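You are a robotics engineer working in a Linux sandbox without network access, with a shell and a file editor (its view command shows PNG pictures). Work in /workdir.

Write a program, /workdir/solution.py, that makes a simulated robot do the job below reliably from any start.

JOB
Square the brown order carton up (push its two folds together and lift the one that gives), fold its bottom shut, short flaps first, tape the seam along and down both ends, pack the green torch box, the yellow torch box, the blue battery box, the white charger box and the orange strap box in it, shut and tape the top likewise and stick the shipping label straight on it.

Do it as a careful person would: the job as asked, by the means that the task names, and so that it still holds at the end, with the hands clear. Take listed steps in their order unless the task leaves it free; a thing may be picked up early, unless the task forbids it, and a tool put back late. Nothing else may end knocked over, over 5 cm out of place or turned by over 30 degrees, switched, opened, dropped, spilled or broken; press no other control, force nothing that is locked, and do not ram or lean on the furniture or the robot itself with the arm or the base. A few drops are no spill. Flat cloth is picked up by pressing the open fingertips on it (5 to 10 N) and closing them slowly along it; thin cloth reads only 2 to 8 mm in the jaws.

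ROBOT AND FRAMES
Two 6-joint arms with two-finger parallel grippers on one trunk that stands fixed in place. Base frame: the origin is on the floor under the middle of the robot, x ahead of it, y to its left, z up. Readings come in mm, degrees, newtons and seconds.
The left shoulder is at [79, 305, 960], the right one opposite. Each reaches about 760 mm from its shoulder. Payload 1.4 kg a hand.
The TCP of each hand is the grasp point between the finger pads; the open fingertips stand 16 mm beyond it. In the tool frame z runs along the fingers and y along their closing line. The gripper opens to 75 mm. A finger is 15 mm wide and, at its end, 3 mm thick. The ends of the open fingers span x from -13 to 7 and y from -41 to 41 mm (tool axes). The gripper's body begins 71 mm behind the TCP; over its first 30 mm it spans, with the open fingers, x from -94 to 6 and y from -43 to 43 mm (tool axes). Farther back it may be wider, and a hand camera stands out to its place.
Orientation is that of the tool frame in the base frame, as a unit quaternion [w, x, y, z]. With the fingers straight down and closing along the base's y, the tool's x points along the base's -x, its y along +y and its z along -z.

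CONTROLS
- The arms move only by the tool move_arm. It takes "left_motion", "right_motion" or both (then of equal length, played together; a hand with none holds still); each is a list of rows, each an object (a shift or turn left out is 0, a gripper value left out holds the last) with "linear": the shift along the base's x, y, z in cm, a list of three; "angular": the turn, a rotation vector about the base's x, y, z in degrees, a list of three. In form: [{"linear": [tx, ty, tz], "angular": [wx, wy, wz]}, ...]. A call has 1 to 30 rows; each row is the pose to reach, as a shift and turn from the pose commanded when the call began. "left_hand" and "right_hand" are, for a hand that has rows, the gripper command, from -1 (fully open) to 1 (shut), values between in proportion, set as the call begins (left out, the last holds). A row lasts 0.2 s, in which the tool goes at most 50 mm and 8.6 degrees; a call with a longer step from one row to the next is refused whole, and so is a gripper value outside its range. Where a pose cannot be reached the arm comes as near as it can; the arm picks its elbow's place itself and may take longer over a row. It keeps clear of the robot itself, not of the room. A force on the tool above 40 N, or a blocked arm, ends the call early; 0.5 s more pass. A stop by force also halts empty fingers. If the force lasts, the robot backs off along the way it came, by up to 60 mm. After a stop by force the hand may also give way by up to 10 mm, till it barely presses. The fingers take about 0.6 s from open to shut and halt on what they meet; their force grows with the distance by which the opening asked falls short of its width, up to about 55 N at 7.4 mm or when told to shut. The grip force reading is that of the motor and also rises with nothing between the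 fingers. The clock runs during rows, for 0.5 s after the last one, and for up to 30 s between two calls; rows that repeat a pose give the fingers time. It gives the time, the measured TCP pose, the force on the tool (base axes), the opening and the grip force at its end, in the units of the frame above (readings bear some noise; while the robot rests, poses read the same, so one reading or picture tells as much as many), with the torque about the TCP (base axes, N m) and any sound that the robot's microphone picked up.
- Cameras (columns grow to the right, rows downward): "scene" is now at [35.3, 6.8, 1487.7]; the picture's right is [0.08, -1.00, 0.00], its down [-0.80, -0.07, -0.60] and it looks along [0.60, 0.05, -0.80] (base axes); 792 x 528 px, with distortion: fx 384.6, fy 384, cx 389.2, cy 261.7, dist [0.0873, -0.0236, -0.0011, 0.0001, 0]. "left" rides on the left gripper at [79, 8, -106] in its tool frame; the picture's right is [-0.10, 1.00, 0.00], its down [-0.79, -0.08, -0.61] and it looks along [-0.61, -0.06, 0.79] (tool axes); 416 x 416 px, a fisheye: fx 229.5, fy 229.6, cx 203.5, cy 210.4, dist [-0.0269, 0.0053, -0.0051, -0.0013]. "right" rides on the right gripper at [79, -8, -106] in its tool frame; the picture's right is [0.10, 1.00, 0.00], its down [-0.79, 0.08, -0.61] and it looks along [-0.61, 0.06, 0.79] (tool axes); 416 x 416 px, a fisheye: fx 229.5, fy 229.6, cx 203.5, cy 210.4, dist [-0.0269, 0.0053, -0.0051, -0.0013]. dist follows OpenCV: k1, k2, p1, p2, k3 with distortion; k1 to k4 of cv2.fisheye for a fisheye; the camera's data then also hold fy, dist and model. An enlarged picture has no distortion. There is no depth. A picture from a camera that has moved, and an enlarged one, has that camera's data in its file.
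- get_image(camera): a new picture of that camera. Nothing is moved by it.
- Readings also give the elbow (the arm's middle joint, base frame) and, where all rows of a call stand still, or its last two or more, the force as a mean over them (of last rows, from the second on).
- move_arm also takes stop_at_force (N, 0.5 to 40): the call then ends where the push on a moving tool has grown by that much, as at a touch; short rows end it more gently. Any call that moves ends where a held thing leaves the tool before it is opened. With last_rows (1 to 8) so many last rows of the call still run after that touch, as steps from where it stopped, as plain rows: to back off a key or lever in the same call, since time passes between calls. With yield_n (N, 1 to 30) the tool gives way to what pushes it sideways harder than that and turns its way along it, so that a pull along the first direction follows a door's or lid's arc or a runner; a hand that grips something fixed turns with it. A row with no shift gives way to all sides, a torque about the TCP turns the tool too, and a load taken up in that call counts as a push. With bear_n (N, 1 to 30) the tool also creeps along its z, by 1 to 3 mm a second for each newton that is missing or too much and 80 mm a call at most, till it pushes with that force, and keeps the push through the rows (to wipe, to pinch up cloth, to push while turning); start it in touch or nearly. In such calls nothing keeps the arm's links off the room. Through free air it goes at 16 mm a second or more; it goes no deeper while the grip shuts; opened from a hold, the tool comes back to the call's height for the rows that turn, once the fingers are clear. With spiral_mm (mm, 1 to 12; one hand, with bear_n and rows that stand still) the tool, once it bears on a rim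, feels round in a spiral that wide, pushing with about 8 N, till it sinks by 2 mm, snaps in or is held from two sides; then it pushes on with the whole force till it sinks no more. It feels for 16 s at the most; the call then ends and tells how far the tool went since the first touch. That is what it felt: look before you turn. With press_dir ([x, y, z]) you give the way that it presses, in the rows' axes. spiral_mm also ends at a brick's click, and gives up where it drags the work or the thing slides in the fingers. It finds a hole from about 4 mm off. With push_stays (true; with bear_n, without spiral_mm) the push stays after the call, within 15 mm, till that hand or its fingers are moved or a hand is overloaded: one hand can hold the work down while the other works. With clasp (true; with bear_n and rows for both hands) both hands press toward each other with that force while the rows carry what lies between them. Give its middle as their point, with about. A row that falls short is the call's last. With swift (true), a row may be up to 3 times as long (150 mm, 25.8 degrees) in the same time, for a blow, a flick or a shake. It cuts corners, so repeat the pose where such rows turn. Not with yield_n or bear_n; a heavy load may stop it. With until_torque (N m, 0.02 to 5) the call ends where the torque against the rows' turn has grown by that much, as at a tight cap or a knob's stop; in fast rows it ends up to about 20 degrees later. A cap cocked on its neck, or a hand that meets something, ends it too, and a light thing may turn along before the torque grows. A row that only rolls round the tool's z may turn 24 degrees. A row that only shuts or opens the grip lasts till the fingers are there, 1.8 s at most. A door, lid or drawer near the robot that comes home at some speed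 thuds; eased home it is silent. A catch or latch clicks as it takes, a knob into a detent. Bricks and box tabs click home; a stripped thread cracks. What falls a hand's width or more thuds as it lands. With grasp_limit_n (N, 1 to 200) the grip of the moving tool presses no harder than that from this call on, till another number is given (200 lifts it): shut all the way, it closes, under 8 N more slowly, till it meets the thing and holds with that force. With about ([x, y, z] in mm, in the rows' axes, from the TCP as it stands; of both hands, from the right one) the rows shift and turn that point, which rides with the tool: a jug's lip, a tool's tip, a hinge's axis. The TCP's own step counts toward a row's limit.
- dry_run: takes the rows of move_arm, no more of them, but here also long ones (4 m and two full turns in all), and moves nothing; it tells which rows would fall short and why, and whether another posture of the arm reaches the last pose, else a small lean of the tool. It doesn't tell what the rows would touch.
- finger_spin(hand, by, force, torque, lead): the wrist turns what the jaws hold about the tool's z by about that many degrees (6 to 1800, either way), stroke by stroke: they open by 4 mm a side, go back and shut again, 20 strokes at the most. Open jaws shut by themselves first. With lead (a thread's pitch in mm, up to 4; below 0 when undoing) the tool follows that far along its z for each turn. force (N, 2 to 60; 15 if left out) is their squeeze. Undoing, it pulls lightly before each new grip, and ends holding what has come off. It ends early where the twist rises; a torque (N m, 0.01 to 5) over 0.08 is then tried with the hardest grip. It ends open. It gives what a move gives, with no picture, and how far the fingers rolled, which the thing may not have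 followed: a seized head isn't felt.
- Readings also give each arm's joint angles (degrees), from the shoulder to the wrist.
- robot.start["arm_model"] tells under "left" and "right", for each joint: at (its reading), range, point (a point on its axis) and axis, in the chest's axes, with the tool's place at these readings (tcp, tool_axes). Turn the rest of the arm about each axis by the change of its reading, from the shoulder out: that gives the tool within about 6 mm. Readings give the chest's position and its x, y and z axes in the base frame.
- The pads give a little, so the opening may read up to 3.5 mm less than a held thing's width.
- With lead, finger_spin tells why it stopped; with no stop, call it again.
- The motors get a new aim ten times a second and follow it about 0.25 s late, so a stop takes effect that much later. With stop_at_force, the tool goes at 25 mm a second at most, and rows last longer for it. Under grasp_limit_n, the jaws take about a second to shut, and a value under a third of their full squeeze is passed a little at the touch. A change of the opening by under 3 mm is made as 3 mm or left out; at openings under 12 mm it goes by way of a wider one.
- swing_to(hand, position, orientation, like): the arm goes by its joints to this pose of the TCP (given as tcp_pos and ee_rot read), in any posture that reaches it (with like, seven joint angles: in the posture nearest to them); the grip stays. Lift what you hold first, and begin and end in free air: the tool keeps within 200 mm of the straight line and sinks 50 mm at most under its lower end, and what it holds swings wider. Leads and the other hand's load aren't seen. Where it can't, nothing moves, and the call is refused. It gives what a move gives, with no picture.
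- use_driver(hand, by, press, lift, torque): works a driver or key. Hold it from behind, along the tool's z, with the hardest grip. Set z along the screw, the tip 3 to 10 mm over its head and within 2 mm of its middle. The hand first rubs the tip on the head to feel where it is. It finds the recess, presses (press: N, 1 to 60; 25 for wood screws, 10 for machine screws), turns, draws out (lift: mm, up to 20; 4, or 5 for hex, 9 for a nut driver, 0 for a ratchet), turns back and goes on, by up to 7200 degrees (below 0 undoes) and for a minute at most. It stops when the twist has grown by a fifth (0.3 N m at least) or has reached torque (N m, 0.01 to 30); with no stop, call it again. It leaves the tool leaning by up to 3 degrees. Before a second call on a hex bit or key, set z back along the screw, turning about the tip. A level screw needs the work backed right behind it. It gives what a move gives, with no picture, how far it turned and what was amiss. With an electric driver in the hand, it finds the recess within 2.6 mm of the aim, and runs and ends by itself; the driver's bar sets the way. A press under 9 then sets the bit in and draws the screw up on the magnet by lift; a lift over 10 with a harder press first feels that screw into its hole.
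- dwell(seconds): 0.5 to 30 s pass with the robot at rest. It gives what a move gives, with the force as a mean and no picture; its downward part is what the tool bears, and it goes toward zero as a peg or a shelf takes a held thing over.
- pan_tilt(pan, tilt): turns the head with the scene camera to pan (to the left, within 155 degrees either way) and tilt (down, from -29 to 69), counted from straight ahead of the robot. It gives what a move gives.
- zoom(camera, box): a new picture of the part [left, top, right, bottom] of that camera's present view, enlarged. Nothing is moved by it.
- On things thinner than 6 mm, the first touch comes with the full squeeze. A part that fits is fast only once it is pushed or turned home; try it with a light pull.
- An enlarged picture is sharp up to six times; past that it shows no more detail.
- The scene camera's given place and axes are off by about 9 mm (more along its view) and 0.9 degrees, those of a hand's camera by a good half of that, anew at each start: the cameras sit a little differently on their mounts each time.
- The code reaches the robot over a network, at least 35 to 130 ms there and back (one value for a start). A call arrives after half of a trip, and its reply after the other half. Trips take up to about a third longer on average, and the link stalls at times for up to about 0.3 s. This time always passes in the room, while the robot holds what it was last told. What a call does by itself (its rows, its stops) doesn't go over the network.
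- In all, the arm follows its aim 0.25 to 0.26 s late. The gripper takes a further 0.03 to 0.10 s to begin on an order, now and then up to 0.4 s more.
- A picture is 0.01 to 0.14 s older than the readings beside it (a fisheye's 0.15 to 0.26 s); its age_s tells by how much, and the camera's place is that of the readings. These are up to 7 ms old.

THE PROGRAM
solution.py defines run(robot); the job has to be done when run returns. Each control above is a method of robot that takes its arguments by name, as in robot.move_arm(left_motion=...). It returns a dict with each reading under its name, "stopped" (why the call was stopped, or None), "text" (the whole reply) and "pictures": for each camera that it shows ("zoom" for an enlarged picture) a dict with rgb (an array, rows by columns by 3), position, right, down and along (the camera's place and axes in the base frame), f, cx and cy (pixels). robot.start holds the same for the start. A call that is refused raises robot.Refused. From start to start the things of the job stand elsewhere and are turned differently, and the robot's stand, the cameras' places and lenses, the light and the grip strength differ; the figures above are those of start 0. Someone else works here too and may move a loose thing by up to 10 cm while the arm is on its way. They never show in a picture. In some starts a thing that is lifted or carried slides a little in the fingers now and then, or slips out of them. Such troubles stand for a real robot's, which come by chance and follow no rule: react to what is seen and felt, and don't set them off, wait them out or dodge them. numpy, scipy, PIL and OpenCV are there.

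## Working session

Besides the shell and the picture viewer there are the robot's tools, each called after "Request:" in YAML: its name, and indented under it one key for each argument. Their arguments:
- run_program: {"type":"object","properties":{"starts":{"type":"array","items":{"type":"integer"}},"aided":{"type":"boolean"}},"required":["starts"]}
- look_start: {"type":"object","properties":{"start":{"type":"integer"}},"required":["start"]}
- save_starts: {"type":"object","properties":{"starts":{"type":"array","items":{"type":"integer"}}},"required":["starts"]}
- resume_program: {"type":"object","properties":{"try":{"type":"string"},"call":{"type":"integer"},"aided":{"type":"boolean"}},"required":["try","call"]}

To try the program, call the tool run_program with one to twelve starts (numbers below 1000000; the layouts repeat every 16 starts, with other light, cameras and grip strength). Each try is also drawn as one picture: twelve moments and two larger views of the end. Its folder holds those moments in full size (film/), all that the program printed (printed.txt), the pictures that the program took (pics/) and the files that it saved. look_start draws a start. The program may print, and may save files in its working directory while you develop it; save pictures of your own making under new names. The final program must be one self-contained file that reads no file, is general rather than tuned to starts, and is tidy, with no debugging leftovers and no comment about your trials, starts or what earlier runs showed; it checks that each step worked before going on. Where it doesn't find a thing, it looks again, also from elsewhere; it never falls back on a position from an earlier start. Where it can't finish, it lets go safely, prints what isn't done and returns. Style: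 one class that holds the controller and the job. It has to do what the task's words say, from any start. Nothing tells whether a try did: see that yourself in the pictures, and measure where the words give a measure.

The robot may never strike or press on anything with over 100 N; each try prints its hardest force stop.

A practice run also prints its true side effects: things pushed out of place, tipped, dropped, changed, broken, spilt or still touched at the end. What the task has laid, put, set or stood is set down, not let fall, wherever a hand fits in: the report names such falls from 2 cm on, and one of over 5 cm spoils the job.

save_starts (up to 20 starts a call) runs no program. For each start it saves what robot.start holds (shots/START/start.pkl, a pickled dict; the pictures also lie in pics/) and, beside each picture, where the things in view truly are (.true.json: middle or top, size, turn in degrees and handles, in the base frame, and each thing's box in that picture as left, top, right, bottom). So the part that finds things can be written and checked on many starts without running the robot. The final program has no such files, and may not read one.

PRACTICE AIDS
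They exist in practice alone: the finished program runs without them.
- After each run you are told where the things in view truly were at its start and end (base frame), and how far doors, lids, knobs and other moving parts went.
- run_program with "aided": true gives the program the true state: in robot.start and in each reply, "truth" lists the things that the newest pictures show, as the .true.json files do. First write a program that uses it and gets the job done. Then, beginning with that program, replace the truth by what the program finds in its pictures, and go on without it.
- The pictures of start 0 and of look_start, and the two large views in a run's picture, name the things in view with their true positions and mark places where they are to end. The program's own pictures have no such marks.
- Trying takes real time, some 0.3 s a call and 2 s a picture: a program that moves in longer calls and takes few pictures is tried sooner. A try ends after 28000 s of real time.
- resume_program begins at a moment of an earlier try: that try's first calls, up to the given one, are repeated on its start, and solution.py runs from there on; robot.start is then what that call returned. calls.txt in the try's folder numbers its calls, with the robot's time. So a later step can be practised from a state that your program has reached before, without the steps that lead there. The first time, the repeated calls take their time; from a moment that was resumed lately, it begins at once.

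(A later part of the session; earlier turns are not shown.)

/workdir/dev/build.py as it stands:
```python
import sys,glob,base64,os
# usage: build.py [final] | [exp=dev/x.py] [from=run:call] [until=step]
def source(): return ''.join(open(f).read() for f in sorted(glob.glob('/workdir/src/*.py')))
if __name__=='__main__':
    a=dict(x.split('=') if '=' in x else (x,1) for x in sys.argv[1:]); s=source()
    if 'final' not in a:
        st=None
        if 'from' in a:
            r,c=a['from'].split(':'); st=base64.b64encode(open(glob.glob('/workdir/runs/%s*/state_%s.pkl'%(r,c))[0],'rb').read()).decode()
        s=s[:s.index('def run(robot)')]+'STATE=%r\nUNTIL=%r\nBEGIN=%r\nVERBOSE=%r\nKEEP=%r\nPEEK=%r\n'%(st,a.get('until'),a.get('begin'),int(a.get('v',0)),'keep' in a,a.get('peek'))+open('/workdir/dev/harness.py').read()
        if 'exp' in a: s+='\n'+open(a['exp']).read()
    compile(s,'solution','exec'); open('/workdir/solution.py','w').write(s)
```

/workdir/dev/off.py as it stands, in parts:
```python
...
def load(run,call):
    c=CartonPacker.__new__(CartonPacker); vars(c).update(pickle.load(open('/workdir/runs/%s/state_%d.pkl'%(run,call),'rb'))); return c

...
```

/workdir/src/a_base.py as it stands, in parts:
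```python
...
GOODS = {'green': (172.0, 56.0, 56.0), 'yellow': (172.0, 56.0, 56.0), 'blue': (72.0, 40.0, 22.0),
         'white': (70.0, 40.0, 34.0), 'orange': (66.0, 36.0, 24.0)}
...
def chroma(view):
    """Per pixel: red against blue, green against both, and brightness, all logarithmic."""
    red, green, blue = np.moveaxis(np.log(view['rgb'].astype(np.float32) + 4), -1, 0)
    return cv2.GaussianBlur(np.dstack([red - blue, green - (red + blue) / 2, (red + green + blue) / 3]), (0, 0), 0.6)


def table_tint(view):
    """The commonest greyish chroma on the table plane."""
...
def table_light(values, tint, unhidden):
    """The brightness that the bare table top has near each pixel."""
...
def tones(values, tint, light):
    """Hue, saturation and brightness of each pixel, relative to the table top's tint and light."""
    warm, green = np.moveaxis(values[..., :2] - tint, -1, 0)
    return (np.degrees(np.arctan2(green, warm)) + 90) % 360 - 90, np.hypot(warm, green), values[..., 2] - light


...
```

View /workdir/tmp/s.png

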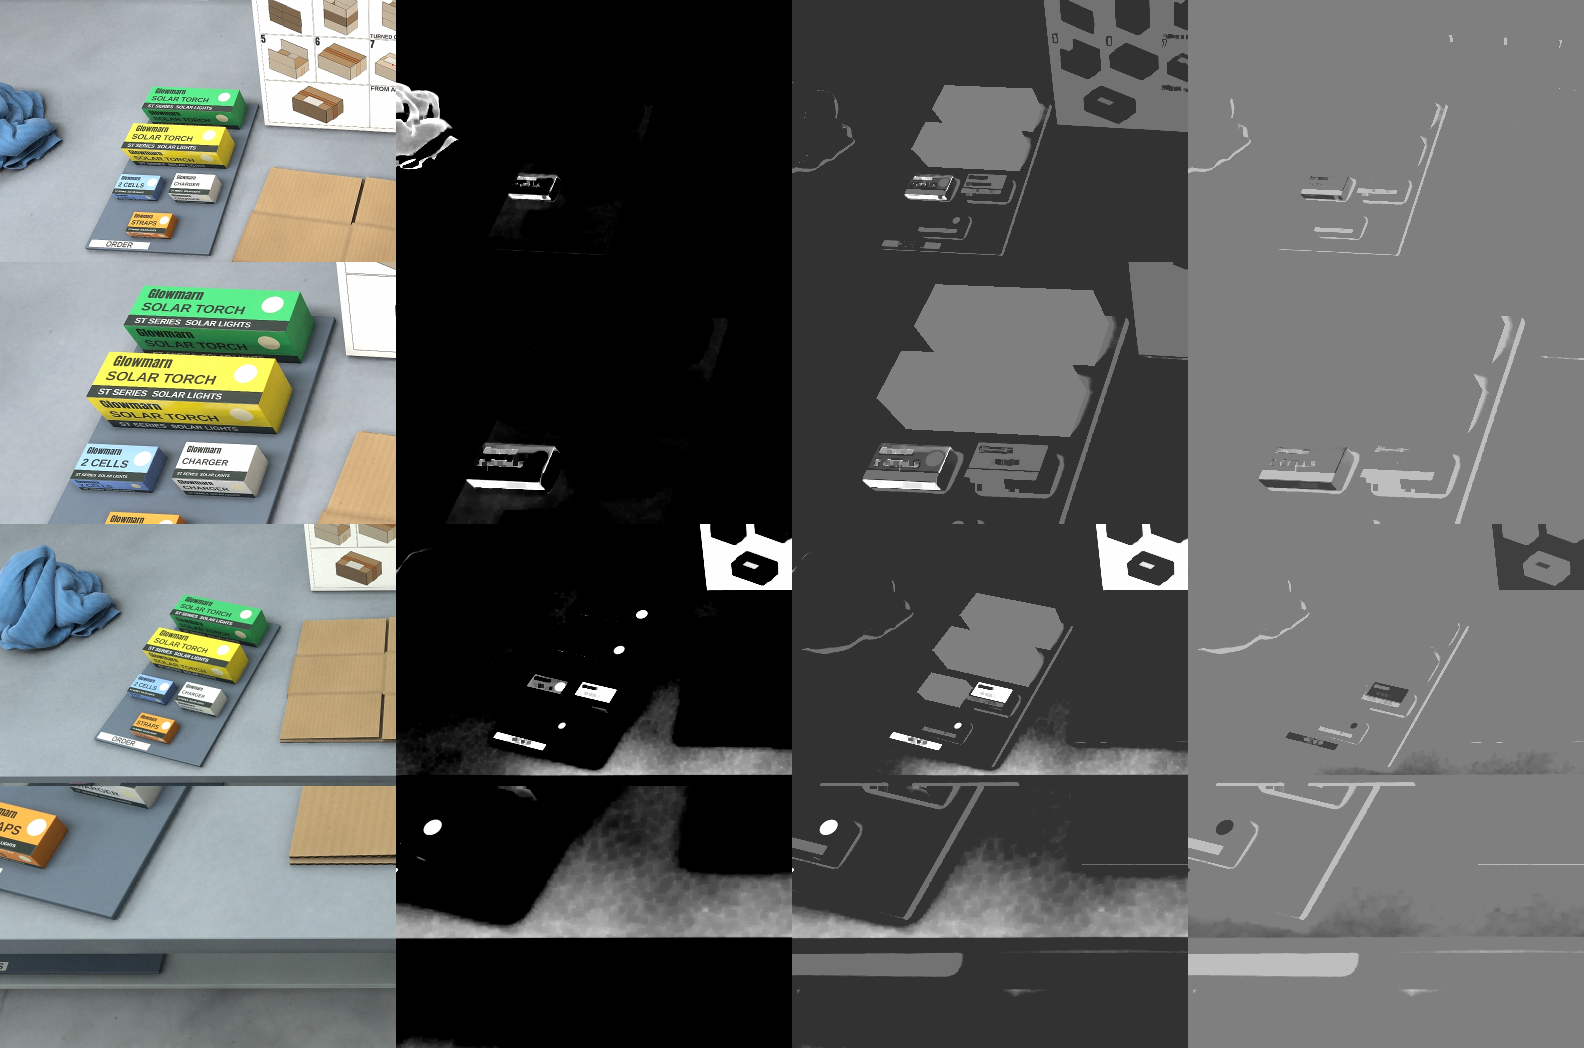

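Request:
save_starts:
  starts: [100,101,102,103,104,105,106,107,108,109,110,111,112,113,114,115,116,117,118,119]

```text
shots/100: start.pkl, pics/000_scene.true.json, pics/000_right.true.json, pics/000_left.true.json
shots/101: start.pkl, pics/000_scene.true.json, pics/000_right.true.json, pics/000_left.true.json
shots/102: start.pkl, pics/000_scene.true.json, pics/000_right.true.json, pics/000_left.true.json
shots/103: start.pkl, pics/000_scene.true.json, pics/000_right.true.json, pics/000_left.true.json
shots/104: start.pkl, pics/000_scene.true.json, pics/000_right.true.json, pics/000_left.true.json
shots/105: start.pkl, pics/000_scene.true.json, pics/000_right.true.json, pics/000_left.true.json
shots/106: start.pkl, pics/000_scene.true.json, pics/000_right.true.json, pics/000_left.true.json
shots/107: start.pkl, pics/000_scene.true.json, pics/000_right.true.json, pics/000_left.true.json
shots/108: start.pkl, pics/000_scene.true.json, pics/000_right.true.json, pics/000_left.true.json
shots/109: start.pkl, pics/000_scene.true.json, pics/000_right.true.json, pics/000_left.true.json
shots/110: start.pkl, pics/000_scene.true.json, pics/000_right.true.json, pics/000_left.true.json
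shots/111: start.pkl, pics/000_scene.true.json, pics/000_right.true.json, pics/000_left.true.json
shots/112: start.pkl, pics/000_scene.true.json, pics/000_right.true.json, pics/000_left.true.json
shots/113: start.pkl, pics/000_scene.true.json, pics/000_right.true.json, pics/000_left.true.json
shots/114: start.pkl, pics/000_scene.true.json, pics/000_right.true.json, pics/000_left.true.json
shots/115: start.pkl, pics/000_scene.true.json, pics/000_right.true.json, pics/000_left.true.json
shots/116: start.pkl, pics/000_scene.true.json, pics/000_right.true.json, pics/000_left.true.json
shots/117: start.pkl, pics/000_scene.true.json, pics/000_right.true.json, pics/000_left.true.json
shots/118: start.pkl, pics/000_scene.true.json, pics/000_right.true.json, pics/000_left.true.json
shots/119: start.pkl, pics/000_scene.true.json, pics/000_right.true.json, pics/000_left.true.json
```

Request:
save_starts:
  starts: [120,121,122,123,124,125,126,127,128,129,130,131,132,133,134,135,136,137,138,139]

```text
shots/120: start.pkl, pics/000_scene.true.json, pics/000_right.true.json, pics/000_left.true.json
shots/121: start.pkl, pics/000_scene.true.json, pics/000_right.true.json, pics/000_left.true.json
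shots/122: start.pkl, pics/000_scene.true.json, pics/000_right.true.json, pics/000_left.true.json
shots/123: start.pkl, pics/000_scene.true.json, pics/000_right.true.json, pics/000_left.true.json
shots/124: start.pkl, pics/000_scene.true.json, pics/000_right.true.json, pics/000_left.true.json
shots/125: start.pkl, pics/000_scene.true.json, pics/000_right.true.json, pics/000_left.true.json
shots/126: start.pkl, pics/000_scene.true.json, pics/000_right.true.json, pics/000_left.true.json
shots/127: start.pkl, pics/000_scene.true.json, pics/000_right.true.json, pics/000_left.true.json
shots/128: start.pkl, pics/000_scene.true.json, pics/000_right.true.json, pics/000_left.true.json
shots/129: start.pkl, pics/000_scene.true.json, pics/000_right.true.json, pics/000_left.true.json
shots/130: start.pkl, pics/000_scene.true.json, pics/000_right.true.json, pics/000_left.true.json
shots/131: start.pkl, pics/000_scene.true.json, pics/000_right.true.json, pics/000_left.true.json
shots/132: start.pkl, pics/000_scene.true.json, pics/000_right.true.json, pics/000_left.true.json
shots/133: start.pkl, pics/000_scene.true.json, pics/000_right.true.json, pics/000_left.true.json
shots/134: start.pkl, pics/000_scene.true.json, pics/000_right.true.json, pics/000_left.true.json
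shots/135: start.pkl, pics/000_scene.true.json, pics/000_right.true.json, pics/000_left.true.json
shots/136: start.pkl, pics/000_scene.true.json, pics/000_right.true.json, pics/000_left.true.json
shots/137: start.pkl, pics/000_scene.true.json, pics/000_right.true.json, pics/000_left.true.json
shots/138: start.pkl, pics/000_scene.true.json, pics/000_right.true.json, pics/000_left.true.json
shots/139: start.pkl, pics/000_scene.true.json, pics/000_right.true.json, pics/000_left.true.json
```

```bash
cd /workdir; cat tmp/col2.py | head -40; ls shots/0/pics; python3 -c "
import json;d=json.load(open('shots/0/pics/000_scene.true.json'));print(json.dumps(d)[:1500])"
```

```text
exec(open('tmp/cal.py').read().split("if __name__")[0])
np.set_printoptions(precision=2)
def lc(p):
    p=np.log(p.astype(float)+4); return np.stack([p[...,0]-p[...,2],p[...,1]-(p[...,0]+p[...,2])/2,p.mean(-1)],-1)
e=np.load('tmp/e_072_start7.npy'); L=lambda n:mounted(load('runs/072_start7/pics/%s.png'%n),e)
pts={'016_scene':dict(table=(150,350),table2=(650,300),tablefar=(200,180),wall=(400,60),card=(410,185),board=(570,340),cloth=(80,230),floor=(300,420),brown=(400,310),arm=(60,495)),
'017_zoom':dict(table=(300,400),gtop=(440,170),gside=(500,180),gend=(590,170),band=(480,128),ytop=(450,90),yside=(500,95),yend=(600,70),btop=(560,22),wtop=(445,18),wside=(470,32),board=(400,235),shadow=(605,150),dot=(372,161)),
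'019_zoom':dict(table=(680,350),board=(450,330),boardshadow=(480,225),hub=(260,140),handle=(330,300),rolltop=(235,160),rollside=(240,215),tape=(310,85),feedtop=(430,70),feedfront=(440,175),label=(520,85),brown=(100,300))}
for n,d in pts.items():
    c=L(n); f=cv2.blur(lc(c['rgb']),(3,3)); t=f[d['table'][1],d['table'][0]]
    print(n,t,'; '.join('%s %s'%(k,f[v,u]-t) for k,(u,v) in d.items()))
T=json.load(open('runs/072_start7/truth.json'))
for k in T:
    if 'carton' not in k: print(k,{a:b for a,b in T[k].items() if a in('centre','size','yaw')})
c=L('016_scene'); foot=on_plane(c,[[287,234],[438,240]],740); print(foot,np.linalg.norm(foot[0]-foot[1]))
d=unit(foot[0]-foot[1]); r=rays(c,[[277,119],[446,124]])
for i in (0,1):
    P=c['position']+r[i]*((foot[i]-c['position'])@d)/(r[i]@d); print(P-foot[i],np.linalg.norm(P-foot[i]))
c=L('019_zoom'); g=T['red tape gun']; G=pose(g['centre'],rot(Z,g['yaw'])); l=T['shipping label']; Lb=pose(l['centre'],rot(Z,l['yaw']+90))
put(np.hstack([grid(ortho(c,G@pose([0,0,29]),(-170,170),(-80,80),.5),(-170,170),(-80,80),.5),grid(ortho(c,G@pose([0,0,12]),(-170,170),(-80,80),.5),(-170,170),(-80,80),.5),grid(ortho(c,Lb,(-170,170),(-100,100),.5),(-170,170),(-100,100),.5)]))
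000_left.json
000_left.png
000_left.true.json
000_right.json
000_right.png
000_right.true.json
000_scene.json
000_scene.png
000_scene.true.json
{"time_s": 0.0, "things": [{"name": "green torch box", "centre": [663.0, 458.0, 776.0], "size": [172.0, 56.0, 56.0], "yaw": -79.0, "tilt": 0, "foot_top_z": [748.0, 804.0], "box": [187, 201, 269, 233]}, {"name": "brown order carton inside", "top": [474.0, 135.0, 833.0], "size": [238.0, 168.0], "yaw": -100.0}, {"name": "yellow torch box", "centre": [575.0, 441.0, 776.0], "size": [172.0, 56.0, 56.0], "yaw": -79.0, "tilt": 0, "foot_top_z": [748.0, 804.0], "box": [179, 228, 267, 267]}, {"name": "blue battery box", "centre": [486.0, 476.0, 759.0], "size": [72.0, 40.0, 22.0], "yaw": -79.0, "tilt": 0, "foot_top_z": [748.0, 770.0], "box": [190, 270, 218, 293]}, {"name": "white charger box", "centre": [506.0, 374.0, 765.0], "size": [70.0, 40.0, 34.0], "yaw": -79.0, "tilt": 0, "foot_top_z": [748.0, 782.0], "box": [225, 264, 264, 289]}, {"name": "orange strap box", "centre": [427.0, 412.0, 760.0], "size": [66.0, 36.0, 24.0], "yaw": -79.0, "tilt": 0, "foot_top_z": [748.0, 772.0], "box": [197, 295, 236, 318]}, {"name": "shipping label", "centre": [631.0, -421.0, 823.0], "size": [76.0, 114.0, 0.0], "yaw": -92.0, "tilt": 0, "foot_top_z": [822.0, 824.0], "box": [584, 220, 630, 255]}, {"name": "brown order carton back bottom flap", "centre": [393.0, -33.0, 752.0], "handles": [[349.0, -67.0, 752.0]], "moves": "turns", "axis": [-0.17, -0.99, 0.0], "pivot": [438.0, -41.0, 752.0], "now": 0.0, "shut_open": [90.0, 0.0], "box": [361, 320, 486, 375]}, {"name": "brown order carton back wall", "centre":
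```

```bash
cd /workdir; cat > tmp/cs.py <<'E'
exec(open('/workdir/dev/off.py').read())
import os
S=sorted(int(x) for x in os.listdir('shots'))
def sv(s):
    j=json.load(open('shots/%d/pics/000_scene.json'%s)); v={k:np.array(x) if isinstance(x,list) else x for k,x in j.items()}
    v['rgb']=cv2.imread('shots/%d/pics/000_scene.png'%s)[...,::-1].copy()
    T={t['name']:t for t in json.load(open('shots/%d/pics/000_scene.true.json'%s))['things']}
    return v,T
if __name__=='__main__':
  st={}; ims=[]
  for s in S:
    v,T=sv(s); tint=table_tint(v); val=chroma(v); un=np.ones(val.shape[:2],np.float32); light=table_light(val,tint,un); tn=tones(val,tint,light)
    line='%3d tint %s '%(s,tint)
    for n,t in T.items():
        col=n.split()[0]
        if col in GOODS and 'box' in t and n.endswith('box'):
            l,tp,r,b=t['box']; 
            sub=[x[tp:b,l:r].ravel() for x in tn]
            if col=='blue':
                m=(sub[0]>140)&(sub[0]<225)&(sub[1]>.1); k=np.argsort(-sub[2]*m-9*m)[10:45]
            elif col=='white':
                m=(sub[1]<.3); k=np.argsort(-sub[2]*m-9*m)[10:60]
            else: continue
            line+=' %s h%4.0f s%.2f l%5.2f rgb %s'%(col,*[np.median(x[k]) for x in sub],np.median(v['rgb'][tp:b,l:r].reshape(-1,3)[k],0).astype(int))
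    print(line)
E
python3 tmp/cs.py
```

```text
  0 tint [-0.08  0.02]  blue h 181 s0.26 l 0.24 rgb [172 210 247] white h  -8 s0.09 l 0.48 rgb [255 255 252]
  1 tint [-0.1   0.01]  blue h 181 s0.29 l 0.18 rgb [167 202 242] white h   2 s0.09 l 0.32 rgb [239 243 240]
  2 tint [-0.05  0.01]  blue h 183 s0.33 l 0.22 rgb [173 204 246] white h -10 s0.05 l 0.42 rgb [252 251 250]
  3 tint [-0.03  0.02]  blue h 185 s0.35 l 0.27 rgb [159 191 235] white h   8 s0.12 l 0.53 rgb [255 251 232]
  4 tint [-0.09  0.02]  blue h 182 s0.33 l 0.24 rgb [162 197 243] white h   4 s0.12 l 0.48 rgb [249 251 241]
  5 tint [-0.04  0.01]  blue h 184 s0.34 l 0.27 rgb [166 197 241] white h   9 s0.09 l 0.52 rgb [255 255 243]
  6 tint [-0.  0.]  blue h 181 s0.29 l 0.24 rgb [186 213 247] white h   3 s0.03 l 0.21 rgb [255 254 249]
  7 tint [-0.12  0.03]  blue h 184 s0.33 l 0.22 rgb [154 195 241] white h   1 s0.06 l 0.43 rgb [232 247 248]
  8 tint [-0.17  0.01]  blue h 182 s0.28 l 0.28 rgb [155 198 249] white h   3 s0.15 l 0.55 rgb [247 255 253]
  9 tint [-0.04  0.01]  blue h 179 s0.28 l 0.29 rgb [182 217 255] white h -14 s0.05 l 0.47 rgb [255 255 254]
 10 tint [-0.13  0.02]  blue h 173 s0.25 l 0.18 rgb [174 223 255] white h -10 s0.13 l 0.35 rgb [255 255 255]
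 11 tint [-0.04  0.03]  blue h 185 s0.32 l 0.23 rgb [152 181 220] white h  -0 s0.08 l 0.48 rgb [233 235 221]
 12 tint [-0.03  0.01]  blue h 184 s0.32 l 0.26 rgb [150 179 218] white h  -2 s0.07 l 0.52 rgb [245 240 233]
 13 tint [-0.02  0.03]  blue h 182 s0.32 l 0.25 rgb [175 212 252] white h -34 s0.04 l 0.42 rgb [255 255 251]
 14 tint [-0.13  0.03]  blue h 182 s0.27 l 0.19 rgb [162 203 243] white h   1 s0.11 l 0.57 rgb [237 248 239]
 15 tint [-0.03  0.01]  blue h 183 s0.32 l 0.20 rgb [172 206 250] white h  11 s0.14 l 0.48 rgb [254 250 228]
100 tint [0.01 0.01]  blue h 184 s0.29 l 0.25 rgb [171 197 231] white h  16 s0.08 l 0.49 rgb [255 251 232]
101 tint [-0.05  0.03]  blue h 181 s0.28 l 0.26 rgb [180 220 251] white h -29 s0.06 l 0.45 rgb [255 255 254]
102 tint [-0.09  0.01]  blue h 181 s0.30 l 0.19 rgb [171 210 252] white h  -8 s0.09 l 0.38 rgb [254 255 255]
103 tint [-0.07  0.02]  blue h 186 s0.39 l 0.26 rgb [148 183 238] white h   2 s0.10 l 0.52 rgb [250 252 241]
104 tint [0.01 0.02]  blue h 184 s0.32 l 0.29 rgb [169 197 235] white h  11 s0.07 l 0.53 rgb [255 252 236]
105 tint [-0.04  0.01]  blue h 184 s0.31 l 0.28 rgb [151 180 219] white h   2 s0.10 l 0.53 rgb [237 233 222]
106 tint [-0.07  0.01]  blue h 174 s0.23 l 0.17 rgb [190 229 255] white h  -6 s0.07 l 0.30 rgb [255 255 255]
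107 tint [0.01 0.02]  blue h 184 s0.36 l 0.20 rgb [164 196 234] white h   9 s0.05 l 0.45 rgb [255 253 236]
108 tint [-0.01  0.01]  blue h 184 s0.35 l 0.24 rgb [164 195 243] white h   5 s0.03 l 0.48 rgb [255 255 249]
109 tint [-0.08  0.02]  blue h 186 s0.36 l 0.28 rgb [150 184 233] white h  -1 s0.11 l 0.51 rgb [244 244 237]
110 tint [-0.05  0.01]  blue h 183 s0.32 l 0.20 rgb [159 189 239] white h   9 s0.16 l 0.49 rgb [238 233 214]
111 tint [-0.09  0.01]  blue h 178 s0.23 l 0.21 rgb [178 215 251] white h  -5 s0.09 l 0.46 rgb [255 255 255]
112 tint [-0.06  0.02]  blue h 186 s0.35 l 0.24 rgb [133 163 203] white h   7 s0.15 l 0.52 rgb [217 214 195]
113 tint [-0.09  0.01]  blue h 183 s0.34 l 0.21 rgb [154 190 234] white h   4 s0.12 l 0.50 rgb [250 251 241]
114 tint [-0.15  0.01]  blue h 183 s0.28 l 0.19 rgb [155 193 240] white h  -3 s0.09 l 0.43 rgb [235 243 248]
115 tint [-0.13  0.02]  blue h 179 s0.26 l 0.24 rgb [167 210 250] white h  -4 s0.11 l 0.47 rgb [250 255 255]
116 tint [-0.1   0.01]  blue h 163 s0.19 l 0.16 rgb [194 240 255] white h  -7 s0.10 l 0.32 rgb [255 255 255]
117 tint [-0.2   0.04]  blue h 178 s0.26 l 0.24 rgb [161 213 255] white h  -6 s0.17 l 0.50 rgb [246 255 255]
118 tint [0.01 0.01]  blue h 186 s0.35 l 0.20 rgb [125 144 179] white h  -4 s0.06 l 0.46 rgb [217 211 202]
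119 tint [0.12 0.01]  blue h 186 s0.38 l 0.26 rgb [156 175 204] white h  28 s0.07 l 0.51 rgb [255 244 211]
120 tint [-0.08  0.02]  blue h 184 s0.28 l 0.28 rgb [168 203 244] white h   0 s0.11 l 0.52 rgb [254 254 245]
121 tint [-0.07  0.02]  blue h 180 s0.25 l 0.11 rgb [157 182 209] white h  -7 s0.08 l 0.45 rgb [244 245 240]
122 tint [-0.11  0.03]  blue h 185 s0.36 l 0.20 rgb [149 189 237] white h  -5 s0.05 l 0.44 rgb [233 244 242]
123 tint [0.09 0.  ]  blue h 185 s0.35 l 0.22 rgb [167 186 218] white h  29 s0.06 l 0.48 rgb [255 244 221]
124 tint [-0.09  0.02]  blue h 181 s0.26 l 0.21 rgb [169 208 246] white h   1 s0.10 l 0.50 rgb [245 251 241]
125 tint [-0.09  0.01]  blue h 185 s0.31 l 0.27 rgb [154 187 236] white h   1 s0.12 l 0.51 rgb [252 250 242]
126 tint [0.01 0.01]  blue h 184 s0.29 l 0.24 rgb [181 208 246] white h  16 s0.10 l 0.54 rgb [255 250 228]
127 tint [-0.03  0.03]  blue h 183 s0.32 l 0.24 rgb [168 202 239] white h  10 s0.12 l 0.49 rgb [246 245 221]
128 tint [-0.12  0.01]  blue h 183 s0.33 l 0.24 rgb [157 199 251] white h  -3 s0.13 l 0.50 rgb [255 255 252]
129 tint [-0.05  0.02]  blue h 178 s0.27 l 0.19 rgb [184 225 255] white h -22 s0.05 l 0.37 rgb [255 255 255]
130 tint [-0.07  0.01]  blue h 183 s0.31 l 0.19 rgb [161 192 234] white h   2 s0.08 l 0.45 rgb [251 251 243]
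131 tint [-0.09  0.01]  blue h 181 s0.28 l 0.22 rgb [170 208 247] white h  -5 s0.09 l 0.46 rgb [254 255 253]
132 tint [-0.12  0.02]  blue h 184 s0.34 l 0.23 rgb [159 196 250] white h  -2 s0.14 l 0.51 rgb [255 255 249]
133 tint [-0.    0.01]  blue h 184 s0.31 l 0.30 rgb [167 194 233] white h  10 s0.09 l 0.52 rgb [255 249 234]
134 tint [-0.08  0.02]  blue h 182 s0.32 l 0.22 rgb [168 206 250] white h -10 s0.09 l 0.42 rgb [255 255 254]
135 tint [-0.07  0.01]  blue h 183 s0.33 l 0.24 rgb [166 201 250] white h  -5 s0.08 l 0.44 rgb [255 255 252]
136 tint [-0.1   0.02]  blue h 183 s0.30 l 0.28 rgb [156 191 232] white h   1 s0.13 l 0.52 rgb [243 242 233]
137 tint [-0.01  0.02]  blue h 183 s0.32 l 0.25 rgb [174 208 249] white h   0 s0.07 l 0.47 rgb [254 250 238]
138 tint [-0.06  0.02]  blue h 184 s0.31 l 0.23 rgb [165 202 244] white h -11 s0.07 l 0.45 rgb [255 255 250]
139 tint [-0.2   0.05]  blue h 174 s0.23 l 0.18 rgb [167 222 255] white h  -5 s0.12 l 0.36 rgb [235 255 255]
```

```bash
cd /workdir; sed -n 385,398p src/a_base.py; sed -n 411,450p src/a_base.py; cat runs/138_start51/pics/$(ls runs/138_start51/pics | grep zoom.json | head -1); cat src/b_motion.py
```

```text
def box_layers(T, size, eye):
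    """A printed box as seen from eye: the coloured part of its top, its dark bands, the coloured parts of its sides."""
    length, width, height = size
    eye = apply(inverse(T), eye)
    x, y, _ = np.sign(eye) * size / 2
    bands, sides = [solid(T, (0, -0.375 * width, height / 2), (length, width / 4, 0))], []
    if abs(eye[0]) > length / 2:
        sides.append(solid(T, (x, 0, 0), (0, width, height)))
    if abs(eye[1]) > width / 2:
        sides.append(solid(T, (0, y, height / 8), (length, 0, 0.75 * height)))
        bands.append(solid(T, (0, y, -0.375 * height), (length, 0, height / 4)))
    return [corners([solid(T, (0, width / 8, height / 2), (length, 0.75 * width, 0))]), corners(bands), corners(sides)]


def project(view, points):
    d = np.asarray(points, float) - view['position']
    x, y, z = d @ view['right'], d @ view['down'], d @ view['along']
    k = view.get('dist')
    if view.get('model') == 'fisheye':
        r = np.hypot(x, y) + 1e-9
        t = np.arctan2(r, z)
        scale = t * np.polyval([*k[::-1], 1], t * t) / r
        x, y = x * scale, y * scale
    else:
        x, y = x / np.maximum(z, 1), y / np.maximum(z, 1)
        if k is not None:
            r2 = np.minimum(x * x + y * y, 2.5)
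            scale = 1 + r2 * (k[0] + r2 * (k[1] + r2 * k[4]))
            x, y = x * scale + 2 * k[2] * x * y + k[3] * (r2 + 2 * x * x), y * scale + k[2] * (r2 + 2 * y * y) + 2 * k[3] * x * y
    return np.stack([view['cx'] + view['f'] * x, view['cy'] + view.get('fy', view['f']) * y], -1)


def on_plane(view, pixels, height):
    """Where the rays through pixels meet a level plane."""
    axes = np.array([view['right'], view['down'], view['along']])
    focus = vec(view['f'], view.get('fy', view['f']))
    slopes = (np.asarray(pixels, float) - (view['cx'], view['cy'])) / focus
    for _ in range(12):
        rays = np.concatenate([slopes, np.ones(slopes.shape[:-1] + (1,))], -1) @ axes
        slopes = slopes + (pixels - project(view, view['position'] + 100 * rays)) / focus
    return view['position'] + rays * ((height - view['position'][2]) / rays[..., 2])[..., None]


def remounted(view, error):
    """A view corrected by its camera's mounting error: a shift and a rotation vector in its own axes."""
    axes = np.column_stack([view['right'], view['down'], view['along']])
    right, down, along = (axes @ from_rotvec(error[3:])).T
    return dict(view, position=view['position'] + axes @ error[:3], right=right, down=down, along=along)


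def halved(view):
    small = cv2.resize(view['rgb'], None, fx=0.5, fy=0.5, interpolation=cv2.INTER_AREA)
    return dict(view, rgb=small, f=view['f'] / 2, cx=view['cx'] / 2 - 0.25, cy=view['cy'] / 2 - 0.25)

{"position": [35.8, -0.1, 1487.9], "right": [-0.0009, -1.0, 0.0], "down": [-0.7991, 0.0007, -0.6012], "along": [0.6012, -0.0005, -0.7991], "f": 906.4, "cx": 435.1, "cy": 217.3, "age_s": 0.126}class CartonPacker:
    """The controller and the job. A step that goes wrong raises RuntimeError."""

    def __init__(self, robot):
        self.robot = robot
        self.reading = dict(robot.start)
        self.aim = {hand: self.tool(hand) for hand in HANDS}
        self.drift = dict.fromkeys(HANDS, 0.0)  # how far a commanded pose may be from the aim since rows fell short
        self.opening = {hand: FULL_OPENING for hand in HANDS}
        self.load = {hand: None for hand in HANDS}  # beads of what each hand carries, in its tool frame
        self.sounds = []
        self.random = np.random.default_rng(0)
        self.head = None
        self.mount = np.zeros(6)
        self.tint = None
        self.solids = {'trunk': TRUNK}
        self.poses = {}
        self.gun_grip = None  # the right tool's pose in the gun's frame
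        self.roller_error = np.zeros(3)  # how far the held gun's roller is from where the readings put it
        self.holding_flaps = False
        self.box_taken_at = None  # the left tool's pose there
        self.packed = []
        self.middle_lane = None  # between the torch boxes, in the carton's frame
        self.place = None  # the carton's x, y and yaw
        self.lying = True
        self.shear = 2.0  # angle between its walls
        self.upper = self.lower = OPEN  # its flaps that face up (or the robot), and the others

    # ------------------------------------------------------------ moving

    def call(self, control, **arguments):
        try:
            reply = getattr(self.robot, control)(**arguments)
        except self.robot.Refused as refusal:
            raise RuntimeError(f'{control} was refused: {refusal}') from None
        self.reading.update(reply)
        self.sounds += (reply.get('heard') or '').split(', ')
        return reply

    def tool(self, hand):
        w, x, y, z = self.reading[hand + '_ee_rot']
        return pose(self.reading[hand + '_tcp_pos'], Rotation.from_quat([x, y, z, w]).as_matrix())

    def width(self, hand):
        return self.reading[hand + '_grip_width']

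    def lag(self, hand, point=(0, 0, 16)):
        """How far a point of the tool stays behind its commanded place."""
        return apply(self.aim[hand], point) - apply(self.tool(hand), point)

    def play(self, rows, grip=None, **options):
        """Run rows of poses, given by hand, with the grippers set to the given openings."""
        self.opening.update(grip or {})
        for snags in range(8):
            before = self.aim
            trouble, rows = self.send(rows, grip or {}, options)
            if not trouble:
                return
            hand = 'left' if '(left hand)' in trouble else 'right'
            if 'left the tool' not in trouble:
                break
            if self.load[hand] is not None:
                self.load[hand] = None
                break
            # Nothing was meant to be held: the jaws only came free of something that they touched.
            if snags:
                grip = {**(grip or {}), hand: min(self.opening[hand] + 3, FULL_OPENING)}
                self.opening.update(grip)
            lags = sum(np.linalg.norm(np.array(poses[:30])[:, :3, 3] - self.aim[hand][:3, 3], axis=1) for hand, poses in rows.items())
            rows = self.rows_through({**{hand: [T] for hand, T in before.items()}, **{hand: poses[lags.argmin():] for hand, poses in rows.items()}})
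        raise RuntimeError(trouble)

    def send(self, rows, grip, options):
        """Returns what stopped the rows, if anything did, and the rows from that call on."""
        while any(rows.values()):
            arguments = {hand + '_hand': float(1 - 2 * opening / FULL_OPENING) for hand, opening in grip.items()}
            for hand, poses in rows.items():
                A = self.aim[hand]
                arguments[hand + '_motion'] = [
                    {'linear': ((T[:3, 3] - A[:3, 3]) / 10).tolist(), 'angular': to_rotvec(T[:3, :3] @ A[:3, :3].T).tolist()}
                    for T in poses[:30]]
            reply = self.call('move_arm', **arguments, **options)
            shortfalls, done = re.findall(r'(left|right) hand out of reach.*?row (\d+).*?short by ([\d.]+) mm', reply['text']), 30
            for hand, row, distance in shortfalls:
                self.drift[hand] += float(distance) + 1
                done = min(done, int(row))
            if reply['stopped'] or shortfalls and max(self.drift.values()) > 30:
                self.aim, self.drift = {hand: self.tool(hand) for hand in HANDS}, dict.fromkeys(HANDS, 1.0)
                self.anchor(*HANDS)
                return reply['stopped'] or 'an arm cannot go where it should', rows
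            self.aim = {**self.aim, **{hand: poses[:done][-1] for hand, poses in rows.items()}}
            rows = {hand: poses[done:] for hand, poses in rows.items()}
            if not shortfalls:
                self.anchor(*rows)
        return None, rows

    def anchor(self, *hands):
        """Rows are relative, so where the robot's commanded pose has drifted from the aim, this brings it back."""
        for hand in filter(self.drift.get, hands):
            x, y, z, w = Rotation.from_matrix(self.aim[hand][:3, :3]).as_quat().tolist()
            with contextlib.suppress(RuntimeError):
                self.call('swing_to', hand=hand, position=self.aim[hand][:3, 3].tolist(), orientation=[w, x, y, z],
                          like=self.reading[hand + '_joint angles'])
                self.drift[hand] = 0.0

    def rows_through(self, ways, step=35.0, turn=7.0):
        """Rows that lead straight through each hand's list of poses; step and turn limit a row."""
        rows, at = {hand: [] for hand in ways}, self.aim
        for index in range(max(map(len, ways.values()))):
            to = {hand: reachable(hand, way[min(index, len(way) - 1)]) for hand, way in ways.items()}
            count = max(1, int(np.ceil(max(rows_between(at[hand], to[hand], step, turn) for hand in ways) - 1e-6)))
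            for hand in ways:
                rows[hand] += [reachable(hand, blend(at[hand], to[hand], (row + 1) / count)) for row in range(count)]
            at = to
        return rows

    def go(self, left=None, right=None, step=35.0, turn=7.0, rest=1, grip=None):
        """Move through one pose or a list of poses for each hand, then rest for some rows."""
        ways = {hand: way if isinstance(way, list) else [way] for hand, way in zip(HANDS, (left, right)) if way is not None}
        self.play({hand: poses + poses[-1:] * rest for hand, poses in self.rows_through(ways, step, turn).items()}, grip)

    def go_both(self, pairs, **options):
        self.go(*([pair[hand] for pair in pairs] for hand in HANDS), **options)

    def grip(self, hand, opening, rest=4, **options):
        self.play({hand: [self.aim[hand]] * rest}, {hand: opening}, **options)

    def descend(self, hand, T, above, beyond=0.0):
        """Come down on a pose from `above` it, making up for the arm's sag. Returns how much higher the tool came to rest."""
        self.go(**{hand: shifted(T, above)}, step=20, rest=2)
        sag = self.lag(hand).clip(-15, 15)
        for shift in (above / 2, -beyond * unit(above)):
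            self.go(**{hand: shifted(T, sag + shift)}, step=12, rest=2)
            if (self.lag(hand) - sag)[2] < -9:
                break
        return (self.tool(hand) - T)[2, 3]

    def feel_down(self, poses):
        """Lower the hands bit by bit about the given poses until they touch. Returns how much higher each one did."""
        self.go(**{hand: shifted(T, 9 * Z) for hand, T in poses.items()}, step=12, rest=3)
        sag = {hand: self.lag(hand)[2] for hand in poses}
        for height in range(6, -13, -3):
            free = [hand for hand in poses if self.lag(hand)[2] > sag[hand] - 2.5]
            if free:
                self.go(**{hand: shifted(poses[hand], height * Z) for hand in free}, rest=2)
        return {hand: Z * (self.tool(hand) - T)[2, 3] for hand, T in poses.items()}

    def beads(self, hand, q=None, opening=None, bare=False):
        """An arm with its hand and, unless bare, its load as beads, at joint angles (or a stack of them)."""
        q = solve(hand, self.aim[hand])[0] if q is None else q
        parts = hand_beads(hand, max(self.opening[hand], self.width(hand)) if opening is None else opening)
        if self.load[hand] is not None and not bare:
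            parts = np.vstack([parts, self.load[hand]])
        return np.concatenate([placed(T, beads) for T, beads in zip(links(hand, q), (*LINK_BEADS, parts))], -2)

    def obstacles(self, *ignored):
        return [part for name, parts in self.solids.items() if name not in ignored for part in parts]

    def room(self, hand, poses, obstacles, opening=None):
        """Clearance from the obstacles at each pose, cut down where a joint is near its limit."""
        q, margin = solve(hand, poses)
        return np.minimum(gap_to_solids(self.beads(hand, q, opening)[..., UPPER_BEADS:, :], obstacles), 4 * margin - 8)

    def route(self, hand, goal, opening):
        """Joint angles along a smooth way to goal that keeps clear of all that is known and of the other arm."""
        start = solve(hand, self.aim[hand])[0]
        obstacles, other = self.obstacles(), self.beads(OTHER[hand])
        sag = vec(0, 0, 0 if self.load[hand] is None else LOAD_SAG[hand], 0)
        coarse, fine = (0.5 - 0.5 * np.cos(np.linspace(0, np.pi, count)) for count in (28, 161))

        def way(bends, t):
            t = t[:, None]
            q = start + (goal - start) * t + 3 * t * (1 - t) * ((1 - t) * bends[..., None, :6] + t * bends[..., None, 6:])
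            return q.clip(np.minimum(JOINT_LOW + 4, np.minimum(start, goal)), np.maximum(JOINT_HIGH - 4, np.maximum(start, goal)))

        def gaps(q):
            beads = self.beads(hand, q, max(opening, self.width(hand)))
            solved, margin = solve(hand, forward(hand, q))
            unsound = (np.abs(solved - q).max(-1) > 1) | (margin < 0)
            return np.minimum(gap_to_solids(beads[..., UPPER_BEADS:, :] - sag, obstacles), gap_to_beads(beads, other) - 20) - 60 * unsound

        ends = gaps(np.array([start, goal]))
        wanted = np.minimum(40, np.minimum(ends[0] + 120 * coarse, ends[1] + 120 * (1 - coarse)))

        def lacks(bends):
            return np.concatenate([(wanted - gaps(way(bends, coarse))).clip(0), 0.12 * bends], -1)

        def slopes(bends):
            values = lacks(bends + np.vstack([np.zeros(12), np.eye(12)]))
            return (values[1:] - values[0]).T

        best, best_lack = np.zeros(12), np.inf
        for attempt in range(6):
            trials = 12.0 * attempt * self.random.normal(size=(40 if attempt else 1, 12))
            bends = trials[(lacks(trials) ** 2).sum(1).argmin()]
            bends = least_squares(lambda change: lacks(bends + change), np.zeros(12), lambda change: slopes(bends + change),
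                                  x_scale=15, max_nfev=14, ftol=0.01).x + bends
            lack = lacks(bends)[:-12].max()
            if lack < best_lack:
                best, best_lack = bends, lack
            if best_lack < 8 + 3 * attempt:
                break
        if gaps(way(best, fine)).min() < min(ends.min() - 5, 5):
            raise RuntimeError(f'the {hand} arm has no free way')
        return way(best, fine)

    def travel(self, left=None, right=None, grip=None, step=38.0):
        """Take one arm after the other through free air to a pose, or to joint angles."""
        for hand, goal in zip(HANDS, (left, right)):
            if goal is None:
                continue
            if goal.ndim == 2:
                goal, _ = solve(hand, reachable(hand, goal))
            opening = (grip or {}).get(hand, self.opening[hand])
            poses = forward(hand, self.route(hand, goal, opening))
            done = np.cumsum([0] + [rows_between(A, B, step, step / 5.5) for A, B in zip(poses, poses[1:])])
            if done[-1] > 0.02 or opening != self.opening[hand]:
                rows = list(poses[np.searchsorted(done, np.linspace(0, done[-1], int(done[-1]) + 2)[1:-1])]) + [poses[-1]]
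                self.go(**{hand: rows}, step=48, turn=8.4, grip={hand: opening} if grip and hand in grip else None)

    def back_off(self, hand):
        """Stop pushing, and leave what the hand is near by the straight way that gains the most room."""
        T = self.tool(hand)
        directions = (Z, -T[:3, 2], Z - T[:3, 2], Z + SIDE[hand] * Y, Z - X, Z - SIDE[hand] * Y, SIDE[hand] * Y)
        ways = np.array([[shifted(T, distance * unit(direction)) for distance in (0, 10, 25, 45, 70, 100)] for direction in directions])
        rooms = np.minimum(self.room(hand, ways, self.obstacles()), 30)
        best = rooms.sum(1).argmax()
        self.go(**{hand: list(ways[best, :rooms[best].argmax() + 1])}, step=12)

    def park(self, *hands):
        self.travel(**{hand: PARKED for hand in hands or HANDS})
```

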